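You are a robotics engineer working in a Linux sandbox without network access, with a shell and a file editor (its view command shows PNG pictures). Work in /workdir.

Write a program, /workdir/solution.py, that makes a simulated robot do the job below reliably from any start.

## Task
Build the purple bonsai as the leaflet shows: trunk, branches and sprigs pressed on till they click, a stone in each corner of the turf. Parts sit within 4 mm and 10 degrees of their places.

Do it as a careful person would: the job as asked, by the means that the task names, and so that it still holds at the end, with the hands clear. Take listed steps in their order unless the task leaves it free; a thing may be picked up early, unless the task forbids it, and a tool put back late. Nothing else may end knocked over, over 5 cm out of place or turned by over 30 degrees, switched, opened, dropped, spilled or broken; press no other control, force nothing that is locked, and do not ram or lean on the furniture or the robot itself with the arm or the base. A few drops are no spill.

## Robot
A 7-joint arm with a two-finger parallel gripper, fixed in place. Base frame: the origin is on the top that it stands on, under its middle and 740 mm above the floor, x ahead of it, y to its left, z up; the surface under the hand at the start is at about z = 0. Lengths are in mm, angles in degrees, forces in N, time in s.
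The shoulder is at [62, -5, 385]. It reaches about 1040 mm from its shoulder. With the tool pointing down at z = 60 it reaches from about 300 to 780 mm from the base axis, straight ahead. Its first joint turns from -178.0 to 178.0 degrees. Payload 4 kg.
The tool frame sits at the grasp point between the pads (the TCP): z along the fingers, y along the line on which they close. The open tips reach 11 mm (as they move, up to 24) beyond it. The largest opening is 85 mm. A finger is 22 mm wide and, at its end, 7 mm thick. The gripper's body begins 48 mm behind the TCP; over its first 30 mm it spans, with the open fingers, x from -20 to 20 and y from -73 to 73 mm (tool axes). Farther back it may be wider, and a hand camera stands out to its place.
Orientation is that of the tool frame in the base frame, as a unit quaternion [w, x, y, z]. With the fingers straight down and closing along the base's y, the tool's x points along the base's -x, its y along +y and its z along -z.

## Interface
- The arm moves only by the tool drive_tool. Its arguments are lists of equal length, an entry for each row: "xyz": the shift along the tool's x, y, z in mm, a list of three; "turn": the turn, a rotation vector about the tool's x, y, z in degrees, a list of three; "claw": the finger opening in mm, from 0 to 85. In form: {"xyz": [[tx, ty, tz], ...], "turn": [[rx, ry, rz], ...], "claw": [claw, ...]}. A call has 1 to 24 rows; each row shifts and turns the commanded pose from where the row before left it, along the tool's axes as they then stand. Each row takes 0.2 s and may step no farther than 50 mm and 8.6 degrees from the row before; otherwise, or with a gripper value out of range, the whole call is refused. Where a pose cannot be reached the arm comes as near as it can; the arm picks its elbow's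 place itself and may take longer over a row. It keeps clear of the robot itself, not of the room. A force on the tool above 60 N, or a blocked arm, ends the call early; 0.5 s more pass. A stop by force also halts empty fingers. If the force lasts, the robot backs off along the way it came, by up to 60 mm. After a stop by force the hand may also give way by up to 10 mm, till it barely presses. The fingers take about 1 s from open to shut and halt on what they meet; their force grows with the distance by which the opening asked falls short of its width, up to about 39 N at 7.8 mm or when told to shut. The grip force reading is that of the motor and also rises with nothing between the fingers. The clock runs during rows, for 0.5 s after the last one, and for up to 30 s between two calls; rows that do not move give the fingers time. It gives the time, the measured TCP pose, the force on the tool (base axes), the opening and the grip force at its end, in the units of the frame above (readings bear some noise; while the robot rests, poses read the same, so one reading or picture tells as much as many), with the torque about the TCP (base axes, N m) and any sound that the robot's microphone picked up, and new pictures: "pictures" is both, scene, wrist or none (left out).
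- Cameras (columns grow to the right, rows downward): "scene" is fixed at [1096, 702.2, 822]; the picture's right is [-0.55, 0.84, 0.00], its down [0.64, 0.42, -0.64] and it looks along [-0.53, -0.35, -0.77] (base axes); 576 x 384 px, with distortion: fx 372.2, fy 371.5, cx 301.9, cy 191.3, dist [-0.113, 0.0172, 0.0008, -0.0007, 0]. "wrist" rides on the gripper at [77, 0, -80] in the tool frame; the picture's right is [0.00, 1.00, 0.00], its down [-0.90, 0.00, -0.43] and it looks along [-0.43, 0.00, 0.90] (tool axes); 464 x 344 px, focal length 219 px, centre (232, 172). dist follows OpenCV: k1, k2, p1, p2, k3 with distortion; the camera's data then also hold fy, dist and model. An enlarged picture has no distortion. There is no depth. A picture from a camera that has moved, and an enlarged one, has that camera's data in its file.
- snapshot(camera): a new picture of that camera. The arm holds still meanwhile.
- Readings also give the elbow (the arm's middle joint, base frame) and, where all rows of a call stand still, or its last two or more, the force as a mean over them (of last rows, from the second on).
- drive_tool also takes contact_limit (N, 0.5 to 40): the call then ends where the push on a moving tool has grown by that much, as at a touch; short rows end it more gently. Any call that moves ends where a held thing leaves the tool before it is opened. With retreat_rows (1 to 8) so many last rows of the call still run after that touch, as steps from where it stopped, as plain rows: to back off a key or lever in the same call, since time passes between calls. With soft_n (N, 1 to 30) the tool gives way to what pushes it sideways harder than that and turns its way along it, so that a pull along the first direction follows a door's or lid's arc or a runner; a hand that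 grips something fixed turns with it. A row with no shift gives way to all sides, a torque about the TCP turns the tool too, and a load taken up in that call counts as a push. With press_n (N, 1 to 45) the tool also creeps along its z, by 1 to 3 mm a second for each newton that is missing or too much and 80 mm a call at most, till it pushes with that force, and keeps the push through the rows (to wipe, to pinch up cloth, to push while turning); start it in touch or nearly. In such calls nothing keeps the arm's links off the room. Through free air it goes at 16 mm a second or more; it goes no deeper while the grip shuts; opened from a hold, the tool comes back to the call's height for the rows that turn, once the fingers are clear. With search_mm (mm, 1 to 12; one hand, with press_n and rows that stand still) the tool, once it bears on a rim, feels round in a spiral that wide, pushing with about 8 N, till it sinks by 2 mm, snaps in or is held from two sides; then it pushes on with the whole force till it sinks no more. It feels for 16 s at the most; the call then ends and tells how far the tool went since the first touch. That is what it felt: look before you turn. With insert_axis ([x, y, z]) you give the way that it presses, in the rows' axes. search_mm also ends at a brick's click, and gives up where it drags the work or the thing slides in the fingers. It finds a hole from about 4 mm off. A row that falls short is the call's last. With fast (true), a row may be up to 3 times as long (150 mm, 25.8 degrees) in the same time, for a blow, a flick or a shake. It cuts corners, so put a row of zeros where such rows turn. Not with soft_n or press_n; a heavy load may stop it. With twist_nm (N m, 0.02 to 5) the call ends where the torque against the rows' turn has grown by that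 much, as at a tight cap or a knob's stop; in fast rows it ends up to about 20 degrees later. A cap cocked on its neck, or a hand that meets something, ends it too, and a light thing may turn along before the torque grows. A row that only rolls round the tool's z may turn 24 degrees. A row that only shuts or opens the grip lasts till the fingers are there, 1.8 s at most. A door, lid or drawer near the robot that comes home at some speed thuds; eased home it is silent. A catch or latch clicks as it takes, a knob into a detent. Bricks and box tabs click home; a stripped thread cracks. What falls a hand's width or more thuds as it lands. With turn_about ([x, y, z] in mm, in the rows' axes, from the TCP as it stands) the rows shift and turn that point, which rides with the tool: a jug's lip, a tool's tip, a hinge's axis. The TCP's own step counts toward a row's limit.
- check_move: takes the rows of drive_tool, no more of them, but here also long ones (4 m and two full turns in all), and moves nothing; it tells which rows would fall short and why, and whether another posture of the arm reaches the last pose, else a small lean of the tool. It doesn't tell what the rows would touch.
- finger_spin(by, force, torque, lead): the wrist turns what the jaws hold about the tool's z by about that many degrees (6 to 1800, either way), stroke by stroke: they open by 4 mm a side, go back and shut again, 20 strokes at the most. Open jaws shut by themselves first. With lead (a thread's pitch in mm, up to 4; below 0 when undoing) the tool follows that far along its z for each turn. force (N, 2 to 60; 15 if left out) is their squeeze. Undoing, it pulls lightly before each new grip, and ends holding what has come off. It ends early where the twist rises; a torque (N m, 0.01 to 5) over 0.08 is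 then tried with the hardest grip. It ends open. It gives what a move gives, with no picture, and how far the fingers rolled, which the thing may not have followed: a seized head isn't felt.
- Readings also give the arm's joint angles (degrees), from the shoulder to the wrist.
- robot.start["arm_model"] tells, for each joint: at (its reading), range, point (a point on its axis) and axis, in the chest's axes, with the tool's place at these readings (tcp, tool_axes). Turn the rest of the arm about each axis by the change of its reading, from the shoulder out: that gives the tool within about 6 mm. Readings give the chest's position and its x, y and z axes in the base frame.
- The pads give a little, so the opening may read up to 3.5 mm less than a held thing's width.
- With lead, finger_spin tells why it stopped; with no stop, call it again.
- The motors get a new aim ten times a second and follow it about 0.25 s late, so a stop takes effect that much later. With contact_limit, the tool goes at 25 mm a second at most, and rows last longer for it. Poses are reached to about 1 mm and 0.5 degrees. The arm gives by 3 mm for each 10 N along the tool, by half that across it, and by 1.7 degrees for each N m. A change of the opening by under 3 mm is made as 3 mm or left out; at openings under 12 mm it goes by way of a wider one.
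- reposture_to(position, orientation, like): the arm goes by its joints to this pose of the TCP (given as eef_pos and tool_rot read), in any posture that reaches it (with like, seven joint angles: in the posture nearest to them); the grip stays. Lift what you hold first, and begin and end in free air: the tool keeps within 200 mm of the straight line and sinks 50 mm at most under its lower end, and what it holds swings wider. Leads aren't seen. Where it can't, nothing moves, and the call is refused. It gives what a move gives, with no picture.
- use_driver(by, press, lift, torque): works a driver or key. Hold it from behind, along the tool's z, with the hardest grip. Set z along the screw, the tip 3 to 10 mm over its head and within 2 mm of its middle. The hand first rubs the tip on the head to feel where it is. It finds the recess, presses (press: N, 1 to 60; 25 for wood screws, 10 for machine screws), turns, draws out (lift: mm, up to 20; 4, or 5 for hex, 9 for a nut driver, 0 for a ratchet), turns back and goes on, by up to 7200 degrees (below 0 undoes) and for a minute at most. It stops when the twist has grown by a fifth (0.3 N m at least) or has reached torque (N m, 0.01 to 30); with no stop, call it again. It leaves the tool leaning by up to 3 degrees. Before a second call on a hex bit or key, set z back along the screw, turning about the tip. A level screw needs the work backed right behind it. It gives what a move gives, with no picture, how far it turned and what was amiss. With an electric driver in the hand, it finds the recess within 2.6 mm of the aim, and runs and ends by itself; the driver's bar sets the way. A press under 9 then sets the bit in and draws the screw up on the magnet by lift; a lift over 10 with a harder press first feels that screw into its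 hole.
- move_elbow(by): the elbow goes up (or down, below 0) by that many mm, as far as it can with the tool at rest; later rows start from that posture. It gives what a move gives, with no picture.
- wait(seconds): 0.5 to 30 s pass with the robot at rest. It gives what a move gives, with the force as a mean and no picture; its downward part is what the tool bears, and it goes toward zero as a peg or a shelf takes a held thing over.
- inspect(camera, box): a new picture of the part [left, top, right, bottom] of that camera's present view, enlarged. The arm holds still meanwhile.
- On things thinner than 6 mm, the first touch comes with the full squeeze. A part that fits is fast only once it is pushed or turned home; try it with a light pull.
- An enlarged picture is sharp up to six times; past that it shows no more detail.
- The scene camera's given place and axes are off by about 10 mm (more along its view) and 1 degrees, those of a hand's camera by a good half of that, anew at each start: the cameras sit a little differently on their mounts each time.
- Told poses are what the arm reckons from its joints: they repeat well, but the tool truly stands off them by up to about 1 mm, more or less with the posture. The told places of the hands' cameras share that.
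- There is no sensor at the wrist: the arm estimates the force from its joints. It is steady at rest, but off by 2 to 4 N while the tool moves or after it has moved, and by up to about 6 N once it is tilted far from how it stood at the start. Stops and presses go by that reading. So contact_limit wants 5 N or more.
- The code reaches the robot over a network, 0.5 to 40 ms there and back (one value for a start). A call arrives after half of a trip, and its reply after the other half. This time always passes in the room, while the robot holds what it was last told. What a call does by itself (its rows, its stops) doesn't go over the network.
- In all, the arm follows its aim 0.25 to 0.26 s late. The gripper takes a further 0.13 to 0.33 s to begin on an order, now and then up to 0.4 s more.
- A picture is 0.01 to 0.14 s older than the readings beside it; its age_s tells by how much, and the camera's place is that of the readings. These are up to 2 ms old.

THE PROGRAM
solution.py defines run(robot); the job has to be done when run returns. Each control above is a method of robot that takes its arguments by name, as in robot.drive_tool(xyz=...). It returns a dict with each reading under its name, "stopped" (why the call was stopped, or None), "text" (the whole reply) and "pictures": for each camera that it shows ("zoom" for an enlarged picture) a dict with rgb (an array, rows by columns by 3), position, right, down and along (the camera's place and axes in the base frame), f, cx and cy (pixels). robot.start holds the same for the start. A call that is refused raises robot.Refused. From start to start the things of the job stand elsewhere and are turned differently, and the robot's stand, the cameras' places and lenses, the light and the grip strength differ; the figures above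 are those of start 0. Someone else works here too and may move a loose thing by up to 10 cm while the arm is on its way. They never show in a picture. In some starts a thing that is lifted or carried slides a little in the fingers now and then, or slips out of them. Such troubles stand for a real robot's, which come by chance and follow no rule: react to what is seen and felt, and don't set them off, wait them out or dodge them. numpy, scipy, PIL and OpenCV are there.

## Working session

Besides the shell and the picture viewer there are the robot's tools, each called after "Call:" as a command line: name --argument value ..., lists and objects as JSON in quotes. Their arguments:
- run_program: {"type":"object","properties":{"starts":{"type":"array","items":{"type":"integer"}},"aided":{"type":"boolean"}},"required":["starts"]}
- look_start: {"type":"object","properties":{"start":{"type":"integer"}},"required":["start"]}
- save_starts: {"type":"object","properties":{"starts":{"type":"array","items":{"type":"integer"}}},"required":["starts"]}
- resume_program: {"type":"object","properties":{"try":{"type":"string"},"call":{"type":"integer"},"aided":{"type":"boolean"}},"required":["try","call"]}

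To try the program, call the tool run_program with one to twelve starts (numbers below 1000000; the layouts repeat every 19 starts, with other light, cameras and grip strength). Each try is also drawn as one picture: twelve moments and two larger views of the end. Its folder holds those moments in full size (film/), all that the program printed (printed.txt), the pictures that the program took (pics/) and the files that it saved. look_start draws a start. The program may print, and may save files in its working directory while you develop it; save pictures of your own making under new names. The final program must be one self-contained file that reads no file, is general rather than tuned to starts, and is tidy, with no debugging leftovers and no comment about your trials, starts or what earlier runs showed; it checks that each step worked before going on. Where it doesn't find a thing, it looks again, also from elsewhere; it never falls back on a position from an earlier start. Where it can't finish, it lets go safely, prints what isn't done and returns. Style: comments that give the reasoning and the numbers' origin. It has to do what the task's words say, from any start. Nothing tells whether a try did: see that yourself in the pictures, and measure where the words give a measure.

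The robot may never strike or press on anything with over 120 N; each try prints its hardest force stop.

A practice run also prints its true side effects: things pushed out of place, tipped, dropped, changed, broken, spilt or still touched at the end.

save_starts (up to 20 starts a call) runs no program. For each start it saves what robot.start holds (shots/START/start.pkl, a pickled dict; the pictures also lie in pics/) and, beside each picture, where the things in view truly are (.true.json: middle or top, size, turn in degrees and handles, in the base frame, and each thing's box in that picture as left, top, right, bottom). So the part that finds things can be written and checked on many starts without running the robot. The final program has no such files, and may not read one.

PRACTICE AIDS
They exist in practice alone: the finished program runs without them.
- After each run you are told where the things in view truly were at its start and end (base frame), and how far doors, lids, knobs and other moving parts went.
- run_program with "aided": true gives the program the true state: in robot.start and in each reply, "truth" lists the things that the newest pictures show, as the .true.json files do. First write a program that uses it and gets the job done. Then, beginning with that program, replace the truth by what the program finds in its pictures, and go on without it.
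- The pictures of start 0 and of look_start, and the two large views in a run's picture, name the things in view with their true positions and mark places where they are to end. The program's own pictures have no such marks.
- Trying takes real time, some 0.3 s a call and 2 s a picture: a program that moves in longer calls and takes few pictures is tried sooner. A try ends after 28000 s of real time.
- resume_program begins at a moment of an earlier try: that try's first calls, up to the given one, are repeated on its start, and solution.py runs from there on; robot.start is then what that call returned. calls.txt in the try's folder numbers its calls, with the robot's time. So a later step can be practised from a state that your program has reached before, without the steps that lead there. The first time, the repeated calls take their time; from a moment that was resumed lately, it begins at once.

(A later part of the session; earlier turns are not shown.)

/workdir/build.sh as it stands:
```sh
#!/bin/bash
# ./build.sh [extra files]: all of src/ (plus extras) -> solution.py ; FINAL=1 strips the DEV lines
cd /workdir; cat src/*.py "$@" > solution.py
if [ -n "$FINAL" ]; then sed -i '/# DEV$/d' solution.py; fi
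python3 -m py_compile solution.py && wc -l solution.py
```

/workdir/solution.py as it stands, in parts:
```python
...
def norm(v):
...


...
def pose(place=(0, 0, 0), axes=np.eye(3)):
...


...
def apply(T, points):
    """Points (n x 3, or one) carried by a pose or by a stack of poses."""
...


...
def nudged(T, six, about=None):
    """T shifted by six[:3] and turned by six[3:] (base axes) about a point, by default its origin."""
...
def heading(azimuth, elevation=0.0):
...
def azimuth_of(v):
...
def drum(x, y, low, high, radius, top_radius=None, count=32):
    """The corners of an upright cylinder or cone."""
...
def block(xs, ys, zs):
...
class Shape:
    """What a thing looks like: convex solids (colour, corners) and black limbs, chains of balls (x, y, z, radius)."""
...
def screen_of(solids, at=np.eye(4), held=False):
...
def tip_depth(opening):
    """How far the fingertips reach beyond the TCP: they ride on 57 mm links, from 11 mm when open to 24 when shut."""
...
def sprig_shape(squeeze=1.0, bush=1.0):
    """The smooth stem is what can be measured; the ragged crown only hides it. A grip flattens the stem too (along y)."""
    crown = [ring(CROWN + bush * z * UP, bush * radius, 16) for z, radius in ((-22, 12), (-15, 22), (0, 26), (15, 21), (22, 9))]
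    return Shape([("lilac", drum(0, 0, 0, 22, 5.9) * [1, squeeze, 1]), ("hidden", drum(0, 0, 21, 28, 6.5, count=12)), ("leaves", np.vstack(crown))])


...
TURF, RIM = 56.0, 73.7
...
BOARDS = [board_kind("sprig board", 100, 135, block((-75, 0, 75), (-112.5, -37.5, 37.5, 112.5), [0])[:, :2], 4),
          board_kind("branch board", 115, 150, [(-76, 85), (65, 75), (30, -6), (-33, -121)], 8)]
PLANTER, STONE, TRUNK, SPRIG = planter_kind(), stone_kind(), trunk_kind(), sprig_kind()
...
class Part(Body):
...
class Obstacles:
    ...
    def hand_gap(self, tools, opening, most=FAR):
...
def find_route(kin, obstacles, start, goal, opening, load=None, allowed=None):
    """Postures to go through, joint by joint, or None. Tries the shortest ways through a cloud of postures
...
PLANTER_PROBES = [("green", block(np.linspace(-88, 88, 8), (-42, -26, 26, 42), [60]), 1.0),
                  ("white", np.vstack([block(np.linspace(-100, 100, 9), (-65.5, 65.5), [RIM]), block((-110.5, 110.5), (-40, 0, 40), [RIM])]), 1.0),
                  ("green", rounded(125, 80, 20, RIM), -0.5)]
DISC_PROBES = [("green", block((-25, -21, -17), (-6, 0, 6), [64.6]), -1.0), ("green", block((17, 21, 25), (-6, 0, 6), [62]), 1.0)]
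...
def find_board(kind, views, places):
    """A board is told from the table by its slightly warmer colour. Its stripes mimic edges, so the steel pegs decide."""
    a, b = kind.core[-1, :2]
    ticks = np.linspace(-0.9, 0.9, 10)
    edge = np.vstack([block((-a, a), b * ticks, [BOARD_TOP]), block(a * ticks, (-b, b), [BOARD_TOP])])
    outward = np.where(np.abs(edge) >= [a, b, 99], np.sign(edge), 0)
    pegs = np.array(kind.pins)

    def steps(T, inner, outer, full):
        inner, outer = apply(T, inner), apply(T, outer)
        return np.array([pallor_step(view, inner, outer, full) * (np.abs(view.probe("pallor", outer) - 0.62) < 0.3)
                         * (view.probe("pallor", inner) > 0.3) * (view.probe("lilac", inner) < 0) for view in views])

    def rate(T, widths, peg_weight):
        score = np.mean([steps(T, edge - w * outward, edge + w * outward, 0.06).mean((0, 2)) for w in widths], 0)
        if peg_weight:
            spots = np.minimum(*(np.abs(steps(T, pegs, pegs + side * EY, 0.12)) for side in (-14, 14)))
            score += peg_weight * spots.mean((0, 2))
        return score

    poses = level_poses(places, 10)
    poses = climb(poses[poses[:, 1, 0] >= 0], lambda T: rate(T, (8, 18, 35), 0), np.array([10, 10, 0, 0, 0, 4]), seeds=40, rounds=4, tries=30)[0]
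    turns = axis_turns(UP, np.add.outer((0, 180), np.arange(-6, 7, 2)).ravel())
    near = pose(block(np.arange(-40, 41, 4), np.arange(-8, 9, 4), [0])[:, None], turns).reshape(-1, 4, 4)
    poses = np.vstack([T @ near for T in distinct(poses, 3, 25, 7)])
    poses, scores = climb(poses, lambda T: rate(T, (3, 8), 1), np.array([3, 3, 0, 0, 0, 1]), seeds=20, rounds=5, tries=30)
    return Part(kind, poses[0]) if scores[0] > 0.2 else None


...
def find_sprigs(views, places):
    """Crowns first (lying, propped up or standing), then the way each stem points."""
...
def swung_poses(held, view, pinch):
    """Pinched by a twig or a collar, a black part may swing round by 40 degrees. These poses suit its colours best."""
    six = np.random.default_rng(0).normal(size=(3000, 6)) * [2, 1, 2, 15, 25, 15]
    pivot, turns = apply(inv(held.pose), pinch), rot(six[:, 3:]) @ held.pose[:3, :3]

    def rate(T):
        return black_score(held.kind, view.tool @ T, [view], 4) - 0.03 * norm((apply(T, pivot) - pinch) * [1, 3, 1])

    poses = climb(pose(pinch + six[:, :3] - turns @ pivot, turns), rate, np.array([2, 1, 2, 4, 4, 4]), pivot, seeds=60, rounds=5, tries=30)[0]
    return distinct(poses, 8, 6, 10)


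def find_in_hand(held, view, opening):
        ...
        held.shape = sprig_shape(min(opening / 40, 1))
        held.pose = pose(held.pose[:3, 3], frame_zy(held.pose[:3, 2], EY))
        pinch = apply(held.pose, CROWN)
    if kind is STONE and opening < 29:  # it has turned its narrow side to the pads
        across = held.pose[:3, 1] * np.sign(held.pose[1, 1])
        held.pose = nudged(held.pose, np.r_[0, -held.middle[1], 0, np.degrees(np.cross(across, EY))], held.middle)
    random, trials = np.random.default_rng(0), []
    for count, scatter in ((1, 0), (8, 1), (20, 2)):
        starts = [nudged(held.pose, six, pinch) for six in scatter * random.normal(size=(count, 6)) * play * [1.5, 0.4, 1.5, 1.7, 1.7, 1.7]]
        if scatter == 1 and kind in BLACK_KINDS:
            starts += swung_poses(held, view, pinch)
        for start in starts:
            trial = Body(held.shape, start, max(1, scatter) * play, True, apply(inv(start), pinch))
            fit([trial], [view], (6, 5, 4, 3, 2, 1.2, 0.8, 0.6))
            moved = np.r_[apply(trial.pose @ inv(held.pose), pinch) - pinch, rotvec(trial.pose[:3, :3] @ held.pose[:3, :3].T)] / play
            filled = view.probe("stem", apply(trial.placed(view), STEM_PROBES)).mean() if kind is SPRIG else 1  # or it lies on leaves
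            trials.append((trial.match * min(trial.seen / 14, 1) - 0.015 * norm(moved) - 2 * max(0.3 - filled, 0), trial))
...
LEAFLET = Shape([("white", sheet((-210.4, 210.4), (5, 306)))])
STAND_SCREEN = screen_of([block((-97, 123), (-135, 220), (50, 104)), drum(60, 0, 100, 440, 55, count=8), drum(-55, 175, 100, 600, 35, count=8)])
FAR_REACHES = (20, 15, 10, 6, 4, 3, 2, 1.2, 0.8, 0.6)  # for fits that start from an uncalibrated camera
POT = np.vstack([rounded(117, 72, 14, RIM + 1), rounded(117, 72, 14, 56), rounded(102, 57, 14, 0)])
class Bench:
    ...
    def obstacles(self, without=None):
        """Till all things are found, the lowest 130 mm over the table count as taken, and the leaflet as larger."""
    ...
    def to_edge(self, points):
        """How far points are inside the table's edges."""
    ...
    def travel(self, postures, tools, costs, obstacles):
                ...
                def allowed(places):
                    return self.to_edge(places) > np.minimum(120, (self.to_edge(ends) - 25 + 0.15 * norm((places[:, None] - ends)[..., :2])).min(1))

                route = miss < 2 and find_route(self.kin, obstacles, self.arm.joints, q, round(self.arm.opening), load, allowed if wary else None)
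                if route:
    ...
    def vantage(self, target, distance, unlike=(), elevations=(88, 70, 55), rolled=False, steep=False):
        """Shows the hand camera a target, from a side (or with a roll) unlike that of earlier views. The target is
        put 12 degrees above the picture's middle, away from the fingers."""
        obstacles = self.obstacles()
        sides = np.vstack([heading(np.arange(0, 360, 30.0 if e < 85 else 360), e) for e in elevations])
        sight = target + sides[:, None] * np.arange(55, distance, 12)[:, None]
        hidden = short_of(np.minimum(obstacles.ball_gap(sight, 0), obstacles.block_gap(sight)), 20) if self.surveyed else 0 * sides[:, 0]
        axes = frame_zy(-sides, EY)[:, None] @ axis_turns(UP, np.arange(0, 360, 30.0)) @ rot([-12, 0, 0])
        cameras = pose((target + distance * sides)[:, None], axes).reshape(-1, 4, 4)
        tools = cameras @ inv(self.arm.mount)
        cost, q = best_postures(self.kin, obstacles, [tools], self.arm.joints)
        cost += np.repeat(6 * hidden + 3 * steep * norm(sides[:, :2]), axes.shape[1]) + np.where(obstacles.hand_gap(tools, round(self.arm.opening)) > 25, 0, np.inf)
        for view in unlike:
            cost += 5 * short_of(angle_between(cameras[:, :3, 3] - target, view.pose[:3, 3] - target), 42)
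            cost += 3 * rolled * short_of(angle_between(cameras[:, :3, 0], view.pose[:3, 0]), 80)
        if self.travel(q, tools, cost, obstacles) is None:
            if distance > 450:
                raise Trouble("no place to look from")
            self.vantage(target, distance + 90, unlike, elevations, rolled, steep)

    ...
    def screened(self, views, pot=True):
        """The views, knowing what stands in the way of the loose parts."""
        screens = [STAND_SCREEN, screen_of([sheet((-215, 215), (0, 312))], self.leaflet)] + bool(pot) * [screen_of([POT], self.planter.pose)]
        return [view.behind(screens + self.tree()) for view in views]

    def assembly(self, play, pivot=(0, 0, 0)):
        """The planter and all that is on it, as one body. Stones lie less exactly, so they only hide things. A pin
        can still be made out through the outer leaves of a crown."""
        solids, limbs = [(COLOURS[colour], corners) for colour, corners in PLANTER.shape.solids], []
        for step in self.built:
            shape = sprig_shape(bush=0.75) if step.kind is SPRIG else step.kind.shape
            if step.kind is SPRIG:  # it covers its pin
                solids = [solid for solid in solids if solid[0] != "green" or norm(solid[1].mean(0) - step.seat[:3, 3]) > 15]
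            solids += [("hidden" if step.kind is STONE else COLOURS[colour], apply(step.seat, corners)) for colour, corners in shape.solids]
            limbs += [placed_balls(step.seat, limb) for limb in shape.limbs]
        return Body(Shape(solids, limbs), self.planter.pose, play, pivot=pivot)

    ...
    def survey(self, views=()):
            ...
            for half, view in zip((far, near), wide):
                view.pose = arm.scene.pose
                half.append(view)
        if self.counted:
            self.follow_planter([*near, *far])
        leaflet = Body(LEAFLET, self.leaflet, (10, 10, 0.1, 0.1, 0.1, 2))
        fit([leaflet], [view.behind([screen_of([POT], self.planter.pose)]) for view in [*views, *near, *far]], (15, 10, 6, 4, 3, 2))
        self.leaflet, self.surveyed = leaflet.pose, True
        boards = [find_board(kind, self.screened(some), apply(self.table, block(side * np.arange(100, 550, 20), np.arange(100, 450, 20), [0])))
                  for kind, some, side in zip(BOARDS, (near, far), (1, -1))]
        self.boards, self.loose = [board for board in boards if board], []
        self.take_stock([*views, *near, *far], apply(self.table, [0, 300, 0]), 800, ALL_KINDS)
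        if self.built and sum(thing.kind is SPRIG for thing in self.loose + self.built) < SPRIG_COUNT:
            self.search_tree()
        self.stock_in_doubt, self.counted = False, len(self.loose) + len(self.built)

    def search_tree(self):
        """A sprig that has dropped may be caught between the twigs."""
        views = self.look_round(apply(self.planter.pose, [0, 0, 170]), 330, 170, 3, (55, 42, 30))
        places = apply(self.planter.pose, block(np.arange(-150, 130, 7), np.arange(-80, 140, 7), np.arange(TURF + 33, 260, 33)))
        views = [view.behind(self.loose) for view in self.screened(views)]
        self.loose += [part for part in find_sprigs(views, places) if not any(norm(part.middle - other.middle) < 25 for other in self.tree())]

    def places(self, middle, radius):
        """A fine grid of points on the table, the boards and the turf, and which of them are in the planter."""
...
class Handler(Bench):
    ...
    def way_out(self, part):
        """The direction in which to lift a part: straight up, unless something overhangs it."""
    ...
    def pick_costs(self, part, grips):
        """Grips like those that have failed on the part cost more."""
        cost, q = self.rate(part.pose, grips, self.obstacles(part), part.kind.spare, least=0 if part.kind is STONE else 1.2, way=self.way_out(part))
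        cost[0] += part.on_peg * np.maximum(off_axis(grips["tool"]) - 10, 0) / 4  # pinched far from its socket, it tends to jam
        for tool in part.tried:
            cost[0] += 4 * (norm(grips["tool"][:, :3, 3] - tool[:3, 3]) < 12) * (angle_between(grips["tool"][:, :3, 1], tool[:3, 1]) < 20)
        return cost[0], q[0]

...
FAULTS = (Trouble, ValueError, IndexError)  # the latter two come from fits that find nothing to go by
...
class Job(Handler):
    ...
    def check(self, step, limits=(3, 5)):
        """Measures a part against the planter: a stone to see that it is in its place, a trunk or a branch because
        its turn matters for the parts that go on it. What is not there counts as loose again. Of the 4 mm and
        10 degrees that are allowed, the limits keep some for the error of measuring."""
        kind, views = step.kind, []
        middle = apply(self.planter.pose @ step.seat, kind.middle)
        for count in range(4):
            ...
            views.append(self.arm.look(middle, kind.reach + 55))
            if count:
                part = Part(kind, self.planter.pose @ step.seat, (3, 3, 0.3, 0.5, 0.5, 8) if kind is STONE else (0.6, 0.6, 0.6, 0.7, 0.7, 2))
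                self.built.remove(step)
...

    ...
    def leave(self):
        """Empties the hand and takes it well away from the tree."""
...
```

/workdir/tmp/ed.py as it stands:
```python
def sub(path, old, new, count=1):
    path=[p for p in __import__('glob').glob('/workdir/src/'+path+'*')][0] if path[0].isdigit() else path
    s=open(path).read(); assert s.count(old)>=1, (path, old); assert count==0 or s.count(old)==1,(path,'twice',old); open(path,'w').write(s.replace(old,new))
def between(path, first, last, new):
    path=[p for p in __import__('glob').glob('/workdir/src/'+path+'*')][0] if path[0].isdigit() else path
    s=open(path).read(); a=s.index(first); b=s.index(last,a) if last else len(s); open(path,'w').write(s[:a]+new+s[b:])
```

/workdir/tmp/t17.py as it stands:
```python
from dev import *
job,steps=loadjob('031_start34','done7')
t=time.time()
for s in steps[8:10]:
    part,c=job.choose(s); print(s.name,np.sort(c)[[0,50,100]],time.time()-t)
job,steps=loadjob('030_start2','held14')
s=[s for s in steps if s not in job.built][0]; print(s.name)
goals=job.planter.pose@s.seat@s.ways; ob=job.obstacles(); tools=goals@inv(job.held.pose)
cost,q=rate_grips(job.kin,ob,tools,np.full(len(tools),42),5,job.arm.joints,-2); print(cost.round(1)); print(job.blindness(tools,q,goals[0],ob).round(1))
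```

```bash
cd /workdir && cat src/30_hand.py src/50_plan.py src/60_arm.py
```

```text
# ---------------------------------------------------------------- the gripper

def tip_depth(opening):
    """How far the fingertips reach beyond the TCP: they ride on 57 mm links, from 11 mm when open to 24 when shut."""
    return np.sqrt(57.15 ** 2 - (opening / 2 - 5.5) ** 2) - 32.55


@lru_cache(None)
def hand_boxes(opening):
    """The hand as boxes (low corner, high corner) in the tool frame, measured in pictures of it. Pads come first."""
    h, t = opening / 2, tip_depth(opening)
    finger = [[(-11, h, t - 38), (11, h + 6.5, t)],  # pad
              [(-8, h + 6.5, t - 38), (8, h + 12.7, t - 8)],  # the finger behind it
              [(-19.5, h, t - 56), (19.5, h + 17, t - 38)],  # inner knuckle
              [(-14, h + 17, t - 56), (14, h + 33, t - 39)],  # outer knuckle
              [(-20, h, -95), (20, max(h + 33, 66), t - 56)]]  # linkage
    boxes = []
    for low, high in finger:
        boxes += [[low, high], [(low[0], -high[1], low[2]), (high[0], -low[1], high[2])]]
    boxes += [[(-20, -43, -95), (20, 43, -48)],  # palm
              [(-32, -40, -100), (32, 40, -62)],  # housing
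              [(-38, -38, -250), (38, 38, -92)],  # wrist
              [(-57, -19, -122), (-36, 19, -80)],  # box on the wrist's back
              [(36, -20, -125), (101, 20, -74)],  # hand camera and its bracket
              [(30, -47, -178), (82, 47, -125)]]  # the arm's own camera housing
    return np.array(boxes, float)


@lru_cache(None)
def hand_corners(opening):
    return np.vstack([block(*box.T) for box in hand_boxes(opening)])


def hand_body(opening):
    """The fingers and the palm as the hand camera sees them: they hide a little more than their boxes."""
    solids = [block(*zip(low - 1, high + 1)) for low, high in hand_boxes(round(opening))[:8]]
    solids.append(block((-20, 26), (-85, 85), (-56, -46)))
    return screen_of(solids, held=True)


def robot_body(kin, q, opening):
    """The whole robot as the scene camera sees it, with room for that camera's own error."""
    tool, points, _ = kin.chain(q)
    ball = np.vstack([drum(0, 0, -45, 45, 40, count=8), ring([0, 0, 0], 60, 8)])
    joints = [[60, 0, 140], points[1], points[3], points[5], tool[:3, 3] - 220 * tool[:3, 2]]
    solids = [np.vstack([ball + a, ball + b]) for a, b in zip(joints, joints[1:])]
    solids += [apply(tool, block(*zip(low - 0.5, high + 0.5))) for low, high in hand_boxes(round(opening))]
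    solids += [block((-97, 123), (-135, 220), (50, 104)), drum(-55, 175, 100, 600, 35, count=8)]
    return screen_of(solids)


def gap_to_balls(tools, opening, balls, boxes=slice(None), most=40.0):
    """For each tool pose, the least distance (up to `most`) from the hand's boxes to the balls (x, y, z, radius)."""
    gaps = np.full(len(tools), most)
    low, high = hand_boxes(opening)[boxes].astype(np.float32).transpose(1, 0, 2)
    for first in range(0, len(tools), 256):
        some = tools[first:first + 256]
        local = apply(inv(some), balls[:, :3]).astype(np.float32)
        roomy = (most + balls[:, 3:]).astype(np.float32)
        which, ball = np.nonzero(np.all((local > low.min(0) - roomy) & (local < high.max(0) + roomy), -1))
        points, least = local[which, ball], np.full(len(which), np.inf, np.float32)
        for a, b in zip(low, high):
            outside = np.maximum(np.maximum(a - points, points - b), 0)
            least = np.minimum(least, np.einsum("nk,nk->n", outside, outside))
        np.minimum.at(gaps, first + which, np.sqrt(least) - balls[ball, 3])
    return gaps


# ---------------------------------------------------------------- keeping clear and planning

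class Trouble(Exception):
    """A step did not work as planned."""


class NoWay(Trouble):
    """There is no way to a place, or the robot would not go it."""


def faces(corners):
    """The planes (outward normal, offset) of a convex block."""
    return np.unique(ConvexHull(corners).equations.round(4), axis=0).astype(np.float32)


# The robot's own stand, measured in pictures: the plate, the foot under it, the pole and the arm's column.
STAND_BLOCKS = [faces(block((-97, 123), (-135, 220), (50, 104))), faces(drum(0, 0, -10, 60, 115, count=8)),
                faces(drum(-55, 175, 100, 1500, 45, count=8))]
STAND_BALLS = loop_balls([(-89, -127, 96), (115, -127, 96), (115, 212, 96), (-89, 212, 96)], 8, 16)
POLE_HEADING = 123  # seen from the shoulder; the arm cannot swing past it, nor need it go as far the other way
COLUMN = faces(drum(60, 0, 100, 440, 62, count=8))


class Obstacles:
    """What the robot has to keep clear of: convex blocks and balls. Gaps are told up to FAR."""

    FAR = 40.0

    def __init__(self, blocks, balls):
        self.blocks, self.balls = blocks, balls
        self.tree = cKDTree(self.balls[:, :3])

    def block_gap(self, points, radii=0.0, blocks=None):
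        """The least gap of each group of balls (groups x balls x 3) to the blocks."""
        points = points.astype(np.float32)
        gaps = np.full(len(points), self.FAR)
        middle = points.mean(1)
        size = norm(points - middle[:, None]).max(1) + np.max(radii)
        for planes in blocks or self.blocks + [COLUMN]:
            near = (middle @ planes[:, :3].T + planes[:, 3]).max(1) < size + self.FAR
            outside = np.full(points[near].shape[:2], -np.inf, np.float32)
            for plane in planes:
                np.maximum(outside, points[near] @ plane[:3] + plane[3], outside)
            gaps[near] = np.minimum(gaps[near], (outside - radii).min(1))
        return gaps

    def ball_gap(self, points, radii):
        distance, nearest = self.tree.query(points, 3, distance_upper_bound=self.FAR + np.max(radii) + 10)
        return np.minimum(((distance - np.r_[self.balls[:, 3], 0][nearest]).min(-1) - radii).min(1), self.FAR)

    def hand_gap(self, tools, opening, most=FAR):
        near = self.balls[cKDTree(tools[:, :3, 3] - 110 * tools[:, :3, 2]).query(self.balls[:, :3])[0] < 170 + most]
        return np.minimum(self.block_gap(apply(tools, hand_corners(opening))), gap_to_balls(tools, opening, near, most=most))

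    def load_gap(self, tools, load):
        points = apply(tools, load[:, :3])
        return np.minimum(self.block_gap(points, load[:, 3]), self.ball_gap(points, load[:, 3]))

    def arm_gap(self, kin, q):
        """The links, about 95 mm thick, as rows of balls."""
        tools, points, _ = kin.chain(q)
        shoulder, elbow, wrist, flange = points[:, 1], points[:, 3], points[:, 5], tools[:, :3, 3] - 255 * tools[:, :3, 2]
        upper = shoulder[:, None] + np.linspace(0.4, 1, 5)[:, None] * (elbow - shoulder)[:, None]
        fore = np.concatenate([elbow[:, None] + np.linspace(0.15, 1, 6)[:, None] * (wrist - elbow)[:, None], flange[:, None]], 1)
        return np.minimum.reduce([self.block_gap(upper, 55, self.blocks), self.block_gap(fore, 52), self.ball_gap(fore, 52)])


JOINT_WEIGHT = np.array([1.0, 1.0, 0.6, 0.8, 0.5, 0.6, 0.25])  # about how far each joint swings the hand
SWIVELS = (0, -25, 25, -55, 55, -80)  # the last one reaches round the pole


def short_of(value, wish):
    """0 where a value is as good as wished, rising to 1 as it falls to nothing."""
    return np.clip(1 - value / wish, 0, None)


def best_postures(kin, obstacles, stations, near):
    """For tool poses that follow each other on short straight ways (stations x ways x 4 x 4): the cost of each way
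    (inf where the arm cannot go it) and the best posture at its first station."""
    q = np.stack([kin.postures(station, SWIVELS) for station in stations])
    slack = kin.slack(q).min(0)
    fine = (slack > 3) & (np.abs(q - q[0]).max((0, 3)) < 50) & (np.abs(q[0, ..., 0]) < POLE_HEADING)
    cost = np.full(fine.shape, np.inf)
    if fine.any():
        ways = q[:, fine]
        gap_left = np.min([obstacles.arm_gap(kin, postures) for postures in ways[:2]], 0)
        # A straight wrist or elbow makes small moves of the tool into large ones of the joints.
        bent = short_of(np.abs(ways[..., 5]).min(0), 25) + short_of(ways[..., 3].min(0), 25)
        cost[fine] = np.where(gap_left > 4, 2 * short_of(slack[fine], 15) + 2 * short_of(gap_left, 30) + 2 * bent
                              + np.abs(ways[0] - near) @ JOINT_WEIGHT / 300, np.inf)
    cost += np.tile(np.abs(SWIVELS), 2) / 120
    best = cost.argmin(1)
    rows = np.arange(len(best))
    return cost[rows, best], np.nan_to_num(q[0, rows, best])


BACK_OFF, LIFT = 70.0, 40.0  # the open hand comes and goes along its fingers; the full hand goes up and down


def way_back(tools, upward=False, share=1.0):
    """From a sprig on its pin the open hand rises as it came down, which takes less reach."""
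    return shifted(tools, share * (LIFT + 12) * UP) if upward else tools @ pose([0, 0, -share * BACK_OFF])


def rate_grips(kin, obstacles, tools, widths, spare, near, least=1.2, way=UP, upward=False):
    """The cost of taking or leaving a thing with the hand at each of these poses, and the postures there."""
    clear = np.full(len(tools), 8.0)
    for width in np.unique(widths):
        for back, up, opening in ([(0, 0, width)] + [(share, 0, width + spare) for share in (0, 0.3, 0.65, 1)]
                                  + [(0, u, width) for u in (15, LIFT)]):
            rows = np.nonzero((widths == width) & (clear > least))[0]
            moved = shifted(way_back(tools[rows], upward, back), up * way)
            over_table = apply(moved, hand_corners(opening))[..., 2].min(1, initial=99) > least
            clear[rows[~over_table]] = least
            if over_table.any():
                rows = rows[over_table]
                astray = 0.04 * norm((moved[over_table] - tools[rows])[:, :3, 3])  # the farther from the part, the less is known
                clear[rows] = np.minimum(clear[rows], obstacles.hand_gap(moved[over_table], opening, 8) - astray)
    cost, q = np.full(len(tools), np.inf), np.zeros((len(tools), 7))
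    rows = clear > least
    if rows.any():
        at = tools[rows]
        cost[rows], q[rows] = best_postures(kin, obstacles, [at, way_back(at, upward), shifted(at, LIFT * way)], near)
    return cost + 4 * short_of(clear, 7) ** 2, q


def loose_grips(kin, obstacles, part, count=1500):
    """Random pinches on a part's holds, among those that the arm can reach and that keep the hand off the table.
    Near the end of its reach few will do, and only fingers that point away from the shoulder."""
    way = part.middle - kin.shoulder
    far = np.clip((norm(way) - 800) / 200, 0, 1)
    random, kind, many = np.random.default_rng(part.failures), part.kind, int((20 + 50 * far) * count)
    holds = kind.holds[random.integers(len(kind.holds), size=many)]
    widths = 2 * holds[:, 3]
    fingers = heading(azimuth_of(way) + random.uniform(-1, 1, many) * (180 - 135 * far), -np.degrees(np.arcsin(random.uniform(0.15, 1, many))))
    axes = frame_zy(fingers, np.cross(UP, fingers) + 1e-6) @ axis_turns(UP, random.normal(0, 25, many) + random.choice((0, 180), many))
    upright = fingers[:, 2] < -0.9
    axes[upright] = axes[upright] @ axis_turns(UP, random.uniform(0, 360, upright.sum()))
    depth = random.uniform(3.5, 10, many)  # of the pad past the hold's middle
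    tools = pose(apply(part.pose, holds[:, :3]), axes) @ pose(np.column_stack([random.uniform(-5, 5, many), 0 * depth, depth - tip_depth(widths)]))
    rows = np.nonzero((kin.slack(kin.postures(tools, (0, -40, 40))) > 3).any(1))[0][:4 * count]
    for width in np.unique(widths):
        some = rows[widths[rows] == width]
        rows = np.setdiff1d(rows, some[obstacles.block_gap(apply(tools[some], hand_corners(width + kind.spare))) < 1])
    rows = rows[:count]
    weight_arm = norm(holds[rows, :3] - kind.middle) / 60  # far from its middle a part hangs askew
    return kind.pinches(inv(part.pose) @ tools[rows], widths[rows], 1.5 + weight_arm + short_of(depth[rows], 7))


def waypoints(kin, start, goal):
    """Clouds of postures that may lead round what is in the way: raised ones near the direct way, then farther
    from it, and last with the upper arm upright, where the hand is over everything and can turn at will."""
    random = np.random.default_rng(0)
    for count, scatter in ((50, 10), (200, 30)):
        share = np.r_[np.zeros(count // 4), np.ones(count // 4), random.random(count // 2)]
        cloud = start + share[:, None] * (goal - start)
        cloud += random.normal(0, scatter, cloud.shape) * (0.15 + 4 * share * (1 - share))[:, None]
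        tools = kin.forward(cloud) @ pose(np.outer(random.uniform(0, 80, len(cloud)), -UP))
        raised = kin.refine(shifted(tools, np.outer(random.uniform(0, 10 * scatter + 130, len(cloud)), UP)), cloud, 4)[0]
        # With a straight wrist, only the shoulder lifts the hand calmly.
        cloud[:, 1] -= np.sign(cloud[:, 1]) * random.uniform(0, scatter + 15, len(cloud))
        yield np.vstack([raised, cloud[::2]])
    cloud = start + block((0, 0.5, 1), (0, 0.5, 1), [0])[:, [0, 2, 2, 2, 1, 1, 1]] * (goal - start)
    cloud[:, 1:4] = 0, 0, 80
    yield np.vstack([cloud, raised[:count // 2:5]])


def find_route(kin, obstacles, start, goal, opening, load=None, allowed=None):
    """Postures to go through, joint by joint, or None. Tries the shortest ways through a cloud of postures
    and checks only those. `allowed` says where the tool may be."""

    def gaps(q):
        tools = kin.forward(q)
        found = np.minimum(obstacles.hand_gap(tools, opening, 25), obstacles.arm_gap(kin, q))
        found = found if load is None else np.minimum(found, obstacles.load_gap(tools, load))
        return (found if allowed is None else np.where(allowed(tools[:, :3, 3]), found, -1)), tools[:, :3, 3]

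    end_gaps, ends = gaps(np.array([start, goal]))

    def free(q):
        """20 mm to spare, except near an end that is itself closer than that to something."""
        found, places = gaps(q)
        return found > np.minimum(20, (end_gaps - 1.5 + 0.12 * norm(places[:, None] - ends)).min(1))

    def way_is_free(a, b):
        steps = int(np.abs(b - a) @ JOINT_WEIGHT / 1.8) + 3
        return free(np.linspace(a, b, steps)).all()

    if way_is_free(start, goal):
        return [goal]
    for cloud in waypoints(kin, start, goal):
        nodes = np.vstack([start, goal, cloud[free(cloud) & (kin.slack(cloud) > 4)]])
        length = norm((nodes[:, None] - nodes) * JOINT_WEIGHT) + 12
        length[0, 1] = length[1, 0] = 0  # no link
        known = set()
        for _ in range(max(2 * len(cloud), 150)):
            before = dijkstra(length, indices=1, return_predecessors=True)[1]
            if before[0] < 0:
                break
            route = [0]
            while route[-1] != 1:
                route.append(before[route[-1]])
            for a, b in zip(route, route[1:]):
                if (a, b) not in known and not way_is_free(nodes[a], nodes[b]):
                    length[a, b] = length[b, a] = 0
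                    break
                known.add((a, b))
            else:
                return list(nodes[route[1:]])
    return None


# ---------------------------------------------------------------- driving the arm

GIVE = 0.33  # mm for each N: the least that arm, pads and part give together, so making way by this never overshoots


class Arm:
    """The robot's controls, with what has to be remembered between calls."""

    def __init__(self, robot):
        self.robot, self.reading = robot, robot.start
        self.kin = Kinematics(robot.start)
        self.aim = self.tool  # rows count from the commanded pose, not from the measured one
        self.claw = 85.0
        self.mount = NOMINAL_MOUNT
        scene, self.wrist = (robot.start["pictures"][camera] for camera in ("scene", "wrist"))
        self.gains = dict(scene=colour_gains(scene["rgb"].reshape(-1, 3)), wrist=np.ones(3))  # table and wall are both of wood
        self.scene = View(dict(scene, gains=self.gains["scene"]), robot_body(self.kin, self.joints, self.opening), self.tool)
        self.settled, self.scene_is_calibrated = True, False
        self.clicks = 0  # how many snaps the microphone has heard

    @property
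    def tool(self):
        w, x, y, z = self.reading["tool_rot"]
        return pose(self.reading["eef_pos"], Rotation.from_quat([x, y, z, w]).as_matrix())

    @property
    def joints(self):
        return np.array(self.reading["joint angles"], float)

    @property
    def opening(self):
        return float(self.reading["grip_width"])

    @property
    def force(self):
        return np.array(self.reading["ft_force"], float)

    def call(self, control, **arguments):
        try:
            self.reading = getattr(self.robot, control)(**arguments)
        except self.robot.Refused as refusal:
            raise NoWay(f"{control} was refused: {refusal}") from None
        self.settled = False
        DEV["cpu"] = time.process_time()  # DEV
        self.listen(self.reading)
        log(control, {k: v for k, v in arguments.items() if k not in ("xyz", "turn", "claw", "like", "orientation", "position")}, "->", brief(self.reading))  # DEV
        return self.reading["stopped"]

    def listen(self, reply):
        heard = [line for line in reply["text"].splitlines() if line.startswith("heard")]
        self.clicks += sum(line.count("snap") + line.count("click") for line in heard)

    def drive(self, poses, **options):
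        """Rows through these poses. Returns why the call was stopped, or None."""
        steps = inv(np.array([self.aim, *poses[:-1]])) @ np.array(poses)
        stopped = self.call("drive_tool", xyz=steps[:, :3, 3].tolist(), turn=rotvec(steps[:, :3, :3]).tolist(),
                            claw=[self.claw] * len(poses), **options)
        self.aim = self.tool if stopped or "press_n" in options or gap(self.tool, poses[-1])[0] > 6 else poses[-1]
        return stopped

    def line(self, target, step=25.0, **options):
        """Straight to a pose, ending with a still row in which the arm catches up."""
        distance, angle = gap(self.aim, target)
        count = int(np.clip(np.ceil(max(distance / step, angle / 6)), 1, 23))
        return self.drive([between(self.aim, target, k / count) for k in range(1, count + 1)] + [target], **options)

    def glide(self, target, step=25.0):
        """A straight move that should meet nothing."""
        stopped = self.line(target, step)
        if stopped or gap(self.tool, target)[0] > 6:
            raise Trouble(f"a straight move fell short ({stopped})")
        self.settled = True

    def push(self, force, aside=0.0):
        """Pushes straight down."""
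        self.drive([shifted(self.aim, aside)] * 4, press_n=force, insert_axis=(-self.aim[2, :3]).tolist())

    def press(self, forces, clicks, floor):
        """Presses harder and harder till a new click is heard, or till the tool is so low that the fingers must be
        sliding (which it returns), and takes the load off again. Under load the arm does not give straight: a third
        of a push goes sideways and would cock the part, so it makes way for that."""
        before, given = self.force, np.zeros(3)
        for force in forces:
            if self.clicks == clicks and self.tool[2, 3] > floor:
                aside = GIVE * (self.force - before) * [1, 1, 0]
                self.push(force, aside)
                given += aside
                log("pressed", force, "%.1f" % (self.tool[2, 3] - floor), given)  # DEV
        sunk = self.tool[2, 3] <= floor
        for _ in range(4):
            if self.force[2] > 6:
                self.drive([shifted(self.aim, GIVE * self.force[2] * UP - 0.6 * given)] * 2)
                self.aim, given = self.tool, 0.4 * given
        return sunk

    def grip(self, opening):
        opening = float(np.clip(opening, 0, 85))
        if opening != self.claw:
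            self.claw = opening
            self.drive([self.aim])

    def rest(self):
        if not self.settled:
            self.call("wait", seconds=0.5)
            self.settled = True

    def follow(self, route):
        """Goes through postures in short hops. On a long one the robot may choose a way of its own, which takes no
        account of the room."""
        for goal in route:
            start = self.joints
            hops = int(max(np.abs(goal - start) @ JOINT_WEIGHT / 70, np.abs(goal - start).max() / 45)) + 1
            for share in np.arange(1, hops + 1) / hops:
                self.hop(start + share * (goal - start))
        if gap(self.tool, self.aim)[0] > 10:
            self.aim = self.tool
            raise Trouble("the arm did not arrive")

    def hop(self, q, splits=2):
        target = self.kin.forward(q)
        x, y, z, w = Rotation.from_matrix(target[:3, :3]).as_quat().tolist()
        t0, q0 = self.reading["t"] + time.process_time() - DEV.get("cpu", 0), self.joints  # DEV
        try:
            stopped = self.call("reposture_to", position=target[:3, 3].tolist(), orientation=[w, x, y, z], like=q.tolist())
        except NoWay:  # as a rule, only because the wrist passes through its straight posture
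            log("   REFUSED hop", q0, q)  # DEV
            if splits == 0:
                raise
            self.hop((self.joints + q) / 2, splits - 1)
            return self.hop(q, splits - 1)
        log("   dq", (self.joints - q).round(), "dt %.1f" % (self.reading["t"] - t0), q0.round(), q.round())  # DEV
        self.aim = target
        if stopped or gap(self.tool, target)[0] > 40:  # stretched out, it ends up to 20 mm off with nothing in its way
            self.aim = self.tool
            raise Trouble(f"the arm was stopped on its way ({stopped or 'it met something'})")

    def camera(self):
        """The hand camera as it stands, without a new picture."""
        return View(self.wrist, hand_body(self.opening), self.tool, self.mount)

    def look(self, at=None, radius=None, camera="wrist"):
        """A new picture: the whole view, or enlarged to show a ball of this radius round a point."""
        self.rest()
        whole = self.camera() if camera == "wrist" else self.scene
        if at is None or not whole.shows(at):
            reply = self.robot.snapshot(camera=camera)
        else:
            middle, depth = whole.project(at)
            share = np.clip(2 * radius * whole.focal[1] / depth / whole.size[1], 1 / 6, 1)
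            corner = np.clip(middle - share * whole.size / 2, 0, (1 - share) * whole.size)
            reply = self.robot.inspect(camera=camera, box=[*corner.tolist(), *(corner + share * whole.size).tolist()])
        self.listen(reply)
        self.reading = dict(self.reading, t=reply.get("t", self.reading["t"])); DEV["cpu"] = time.process_time()  # DEV
        picture = dict(reply["pictures"].get("zoom") or reply["pictures"][camera], gains=self.gains[camera])
        DEV["truth"] = reply.get("truth")  # DEV
        if camera == "wrist":
            view = View(picture, hand_body(self.opening), self.tool, self.mount)
        else:
            view = View(picture, robot_body(self.kin, self.joints, self.opening), self.tool)
            view.pose = self.scene.pose
        keep(view, picture, self)  # DEV
        return view
```

```bash
cd /workdir && cat > tmp/e1.py <<'EOF'
from ed import *
sub('40','''    return Shape([("lilac", drum(0, 0, 0, 22, 5.9) * [1, squeeze, 1]), ("hidden", drum(0, 0, 21, 28, 6.5, count=12)), ("leaves", np.vstack(crown))])''',
'''    return Shape([("lilac", drum(0, 0, 0, 22, 5.9) * [1, squeeze, 1]), ("hidden", drum(0, 0, 21, 28, 6.5, count=12)),
                  ("leaves", np.vstack(crown))])''')
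sub('50','''    fingers = heading(azimuth_of(way) + random.uniform(-1, 1, many) * (180 - 135 * far), -np.degrees(np.arcsin(random.uniform(0.15, 1, many))))''',
'''    fingers = heading(azimuth_of(way) + random.uniform(-1, 1, many) * (180 - 135 * far),
                      -np.degrees(np.arcsin(random.uniform(0.15, 1, many))))''')
sub('50','''    tools = pose(apply(part.pose, holds[:, :3]), axes) @ pose(np.column_stack([random.uniform(-5, 5, many), 0 * depth, depth - tip_depth(widths)]))''',
'''    offsets = np.column_stack([random.uniform(-5, 5, many), 0 * depth, depth - tip_depth(widths)])
    tools = pose(apply(part.pose, holds[:, :3]), axes) @ pose(offsets)''')
sub('70','''(-65.5, 65.5), [RIM]), block((-110.5''','''(-65.5, 65.5), [RIM]),
                                       block((-110.5''')
sub('72','''np.array([10, 10, 0, 0, 0, 4]), seeds=40, rounds=4, tries=30)[0]''','''np.array([10, 10, 0, 0, 0, 4]),
                  seeds=40, rounds=4, tries=30)[0]''')
sub('72','''np.array([2, 1, 2, 4, 4, 4]), pivot, seeds=60''','''np.array([2, 1, 2, 4, 4, 4]), pivot,
                  seeds=60''')
sub('72','''        starts = [nudged(held.pose, six, pinch) for six in scatter * random.normal(size=(count, 6)) * play * [1.5, 0.4, 1.5, 1.7, 1.7, 1.7]]''',
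'''        nudges = scatter * random.normal(size=(count, 6)) * play * [1.5, 0.4, 1.5, 1.7, 1.7, 1.7]
        starts = [nudged(held.pose, six, pinch) for six in nudges]''')
sub('80','''drum(60, 0, 100, 440, 55, count=8), drum(-55, 175, 100, 600, 35, count=8)])''','''drum(60, 0, 100, 440, 55, count=8),
                          drum(-55, 175, 100, 600, 35, count=8)])''')
sub('80','''                    return self.to_edge(places) > np.minimum(120, (self.to_edge(ends) - 25 + 0.15 * norm((places[:, None] - ends)[..., :2])).min(1))

                route = miss < 2 and find_route(self.kin, obstacles, self.arm.joints, q, round(self.arm.opening), load, allowed if wary else None)''',
'''                    near_an_end = self.to_edge(ends) - 25 + 0.15 * norm((places[:, None] - ends)[..., :2])
                    return self.to_edge(places) > np.minimum(120, near_an_end.min(1))

                route = miss < 2 and find_route(self.kin, obstacles, self.arm.joints, q, round(self.arm.opening), load,
                                                allowed if wary else None)''')
sub('80','''axes.shape[1]) + np.where(obstacles.hand_gap(''','''axes.shape[1])
        cost += np.where(obstacles.hand_gap(''')
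sub('80','''self.leaflet)] + bool(pot) * [screen_of([POT], self.planter.pose)]''','''self.leaflet)]
        screens += bool(pot) * [screen_of([POT], self.planter.pose)]''')
sub('80','''apply(step.seat, corners)) for colour, corners in shape.solids]''','''apply(step.seat, corners))
                       for colour, corners in shape.solids]''')
sub('80','''        boards = [find_board(kind, self.screened(some), apply(self.table, block(side * np.arange(100, 550, 20), np.arange(100, 450, 20), [0])))
                  for kind, some, side in zip(BOARDS, (near, far), (1, -1))]''','''        places = block(np.arange(100, 550, 20), np.arange(100, 450, 20), [0])  # each board is on its own half of the table
        boards = [find_board(kind, self.screened(some), apply(self.table, places * [side, 1, 1]))
                  for kind, some, side in zip(BOARDS, (near, far), (1, -1))]''')
sub('80','''        self.loose += [part for part in find_sprigs(views, places) if not any(''','''        self.loose += [part for part in find_sprigs(views, places)
                       if not any(''')
sub('85','''part.kind.spare, least=0 if part.kind is STONE else 1.2, way=self.way_out(part))''','''part.kind.spare,
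                            least=0 if part.kind is STONE else 1.2, way=self.way_out(part))''')
sub('90','''                part = Part(kind, self.planter.pose @ step.seat, (3, 3, 0.3, 0.5, 0.5, 8) if kind is STONE else (0.6, 0.6, 0.6, 0.7, 0.7, 2))''',
'''                play = (3, 3, 0.3, 0.5, 0.5, 8) if kind is STONE else (0.6, 0.6, 0.6, 0.7, 0.7, 2)
                part = Part(kind, self.planter.pose @ step.seat, play)''')
EOF
cd tmp && python e1.py && cd .. && FINAL=1 ./build.sh && python tmp/lint.py; grep -n "DEV\|log(\|dump\|RESUME\|HOOK\|pickle\|open(" solution.py; awk 'length>138' solution.py | wc -l; python - <<'EOF'
import re
s=open('/workdir/solution.py').read()
print([s[:m.start()].count('\n') for m in re.finditer(r'\n\n\n\n',s)])
L=s.split('\n')
for i,l in enumerate(L):
    if l.startswith('# -----'): print(i, repr(L[i-2]), repr(L[i-1]), l)
EOF
tail -22 solution.py; python -m pyflakes solution.py 2>/dev/null; python -m pycodestyle --max-line-length=140 solution.py 2>/dev/null | head
```

```text
2668 solution.py
undefined set()
unused {'run'}
unused methods/attrs set()
unknown attrs {'FAR', 'HOMES'}
0
[]
21 'from scipy.spatial.transform import Rotation' '' # ---------------------------------------------------------------- geometry
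106 '' '' # ---------------------------------------------------------------- kinematics
199 '' '' # ---------------------------------------------------------------- pictures and model fitting
590 '        body.pose = shifted(body.pose, back @ view.tool[:3, :3] if body.held else back)' '' # ---------------------------------------------------------------- the gripper
658 '' '' # ---------------------------------------------------------------- the parts
986 '' '' # ---------------------------------------------------------------- keeping clear and planning
1200 '' '' # ---------------------------------------------------------------- driving the arm
1355 '' '' # ---------------------------------------------------------------- finding things
1748 '    return along[k] * sight if score[k] > 0.4 else None' '' # ---------------------------------------------------------------- the work bench: what is where, and moving over it
2031 '' '' # ---------------------------------------------------------------- taking, holding and laying down
2387 '' '' # ---------------------------------------------------------------- building
        """Empties the hand and takes it well away from the tree."""
        try:
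            if self.holding():
                self.lay_down()
            self.held = None
            self.vantage(apply(self.planter.pose, [0, 0, 150]), 400)
        except FAULTS:
            if self.holding():  # set it down right here
                self.arm.line(shifted(self.arm.aim, -self.arm.aim[2, 3] * UP), contact_limit=5)
                self.let_go()


def run(robot):
    steps, job = leaflet_steps(), Job(robot)
    try:
        job.build(steps)
    except FAULTS as trouble:
        print("Stopped:", trouble)
    if job.surveyed:
        job.leave()
    left = [step.name for step in job.left(steps)]
    print("Not done: " + ", ".join(left) if left else "The bonsai is built.")
```

```bash
cd /workdir && printf '\n' >> src/20_vision.py && printf '\n' >> src/72_find_parts.py && cat > tmp/e1.py <<'EOF'
from ed import *
sub('90','''    if job.surveyed:
        job.leave()
''','''    if job.surveyed:
        with suppress(*FAULTS):
            job.leave()
''')
EOF
cd tmp && python e1.py && cd .. && PAT=10 ./prep.py - - && (time python tmp/t17.py) 2>&1 | tail -15; FINAL=1 ./build.sh && python tmp/lint.py && cp solution.py exp/final_039.py
```

```text
2812 solution.py
sprig 1 on the forked branch [0.54 0.79 1.13] 0.5896551609039307
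sprig 2 on the forked branch [0.52 0.69 0.85] 1.1406950950622559
sprig 3 on the long branch
[inf inf inf inf inf inf inf inf inf inf inf inf inf inf inf inf inf inf inf inf inf inf inf inf inf 6.9 inf inf inf inf inf inf inf inf inf inf inf inf inf inf inf inf
 inf inf inf inf inf inf inf inf inf inf inf inf 1.7 1.6 4.2 4.4 inf inf inf inf inf inf inf inf inf inf inf inf inf inf]
[1.1 1.  3.6 3.9 4.  4.3 4.5 4.6 4.6 3.4 1.  0.8 0.6 0.4 0.2 0.1 0.  0.  0.  0.  0.  0.  0.  0.  0.  0.  0.  0.  0.  0.  0.  0.  0.  0.  0.  0.  0.  0.  0.  0.  0.9 1.8
 2.2 2.4 2.8 2.6 1.9 1.3 1.5 1.5 2.  3.3 4.2 4.  3.9 4.  2.8 1.2 1.3 1.4 2.  2.  2.  2.  2.  2.  2.3 2.2 1.6 1.4 1.3 1.2]

real	0m2.174s
user	0m2.186s
sys	0m0.096s
2671 solution.py
undefined set()
unused {'run'}
unused methods/attrs set()
unknown attrs {'HOMES', 'FAR'}
```

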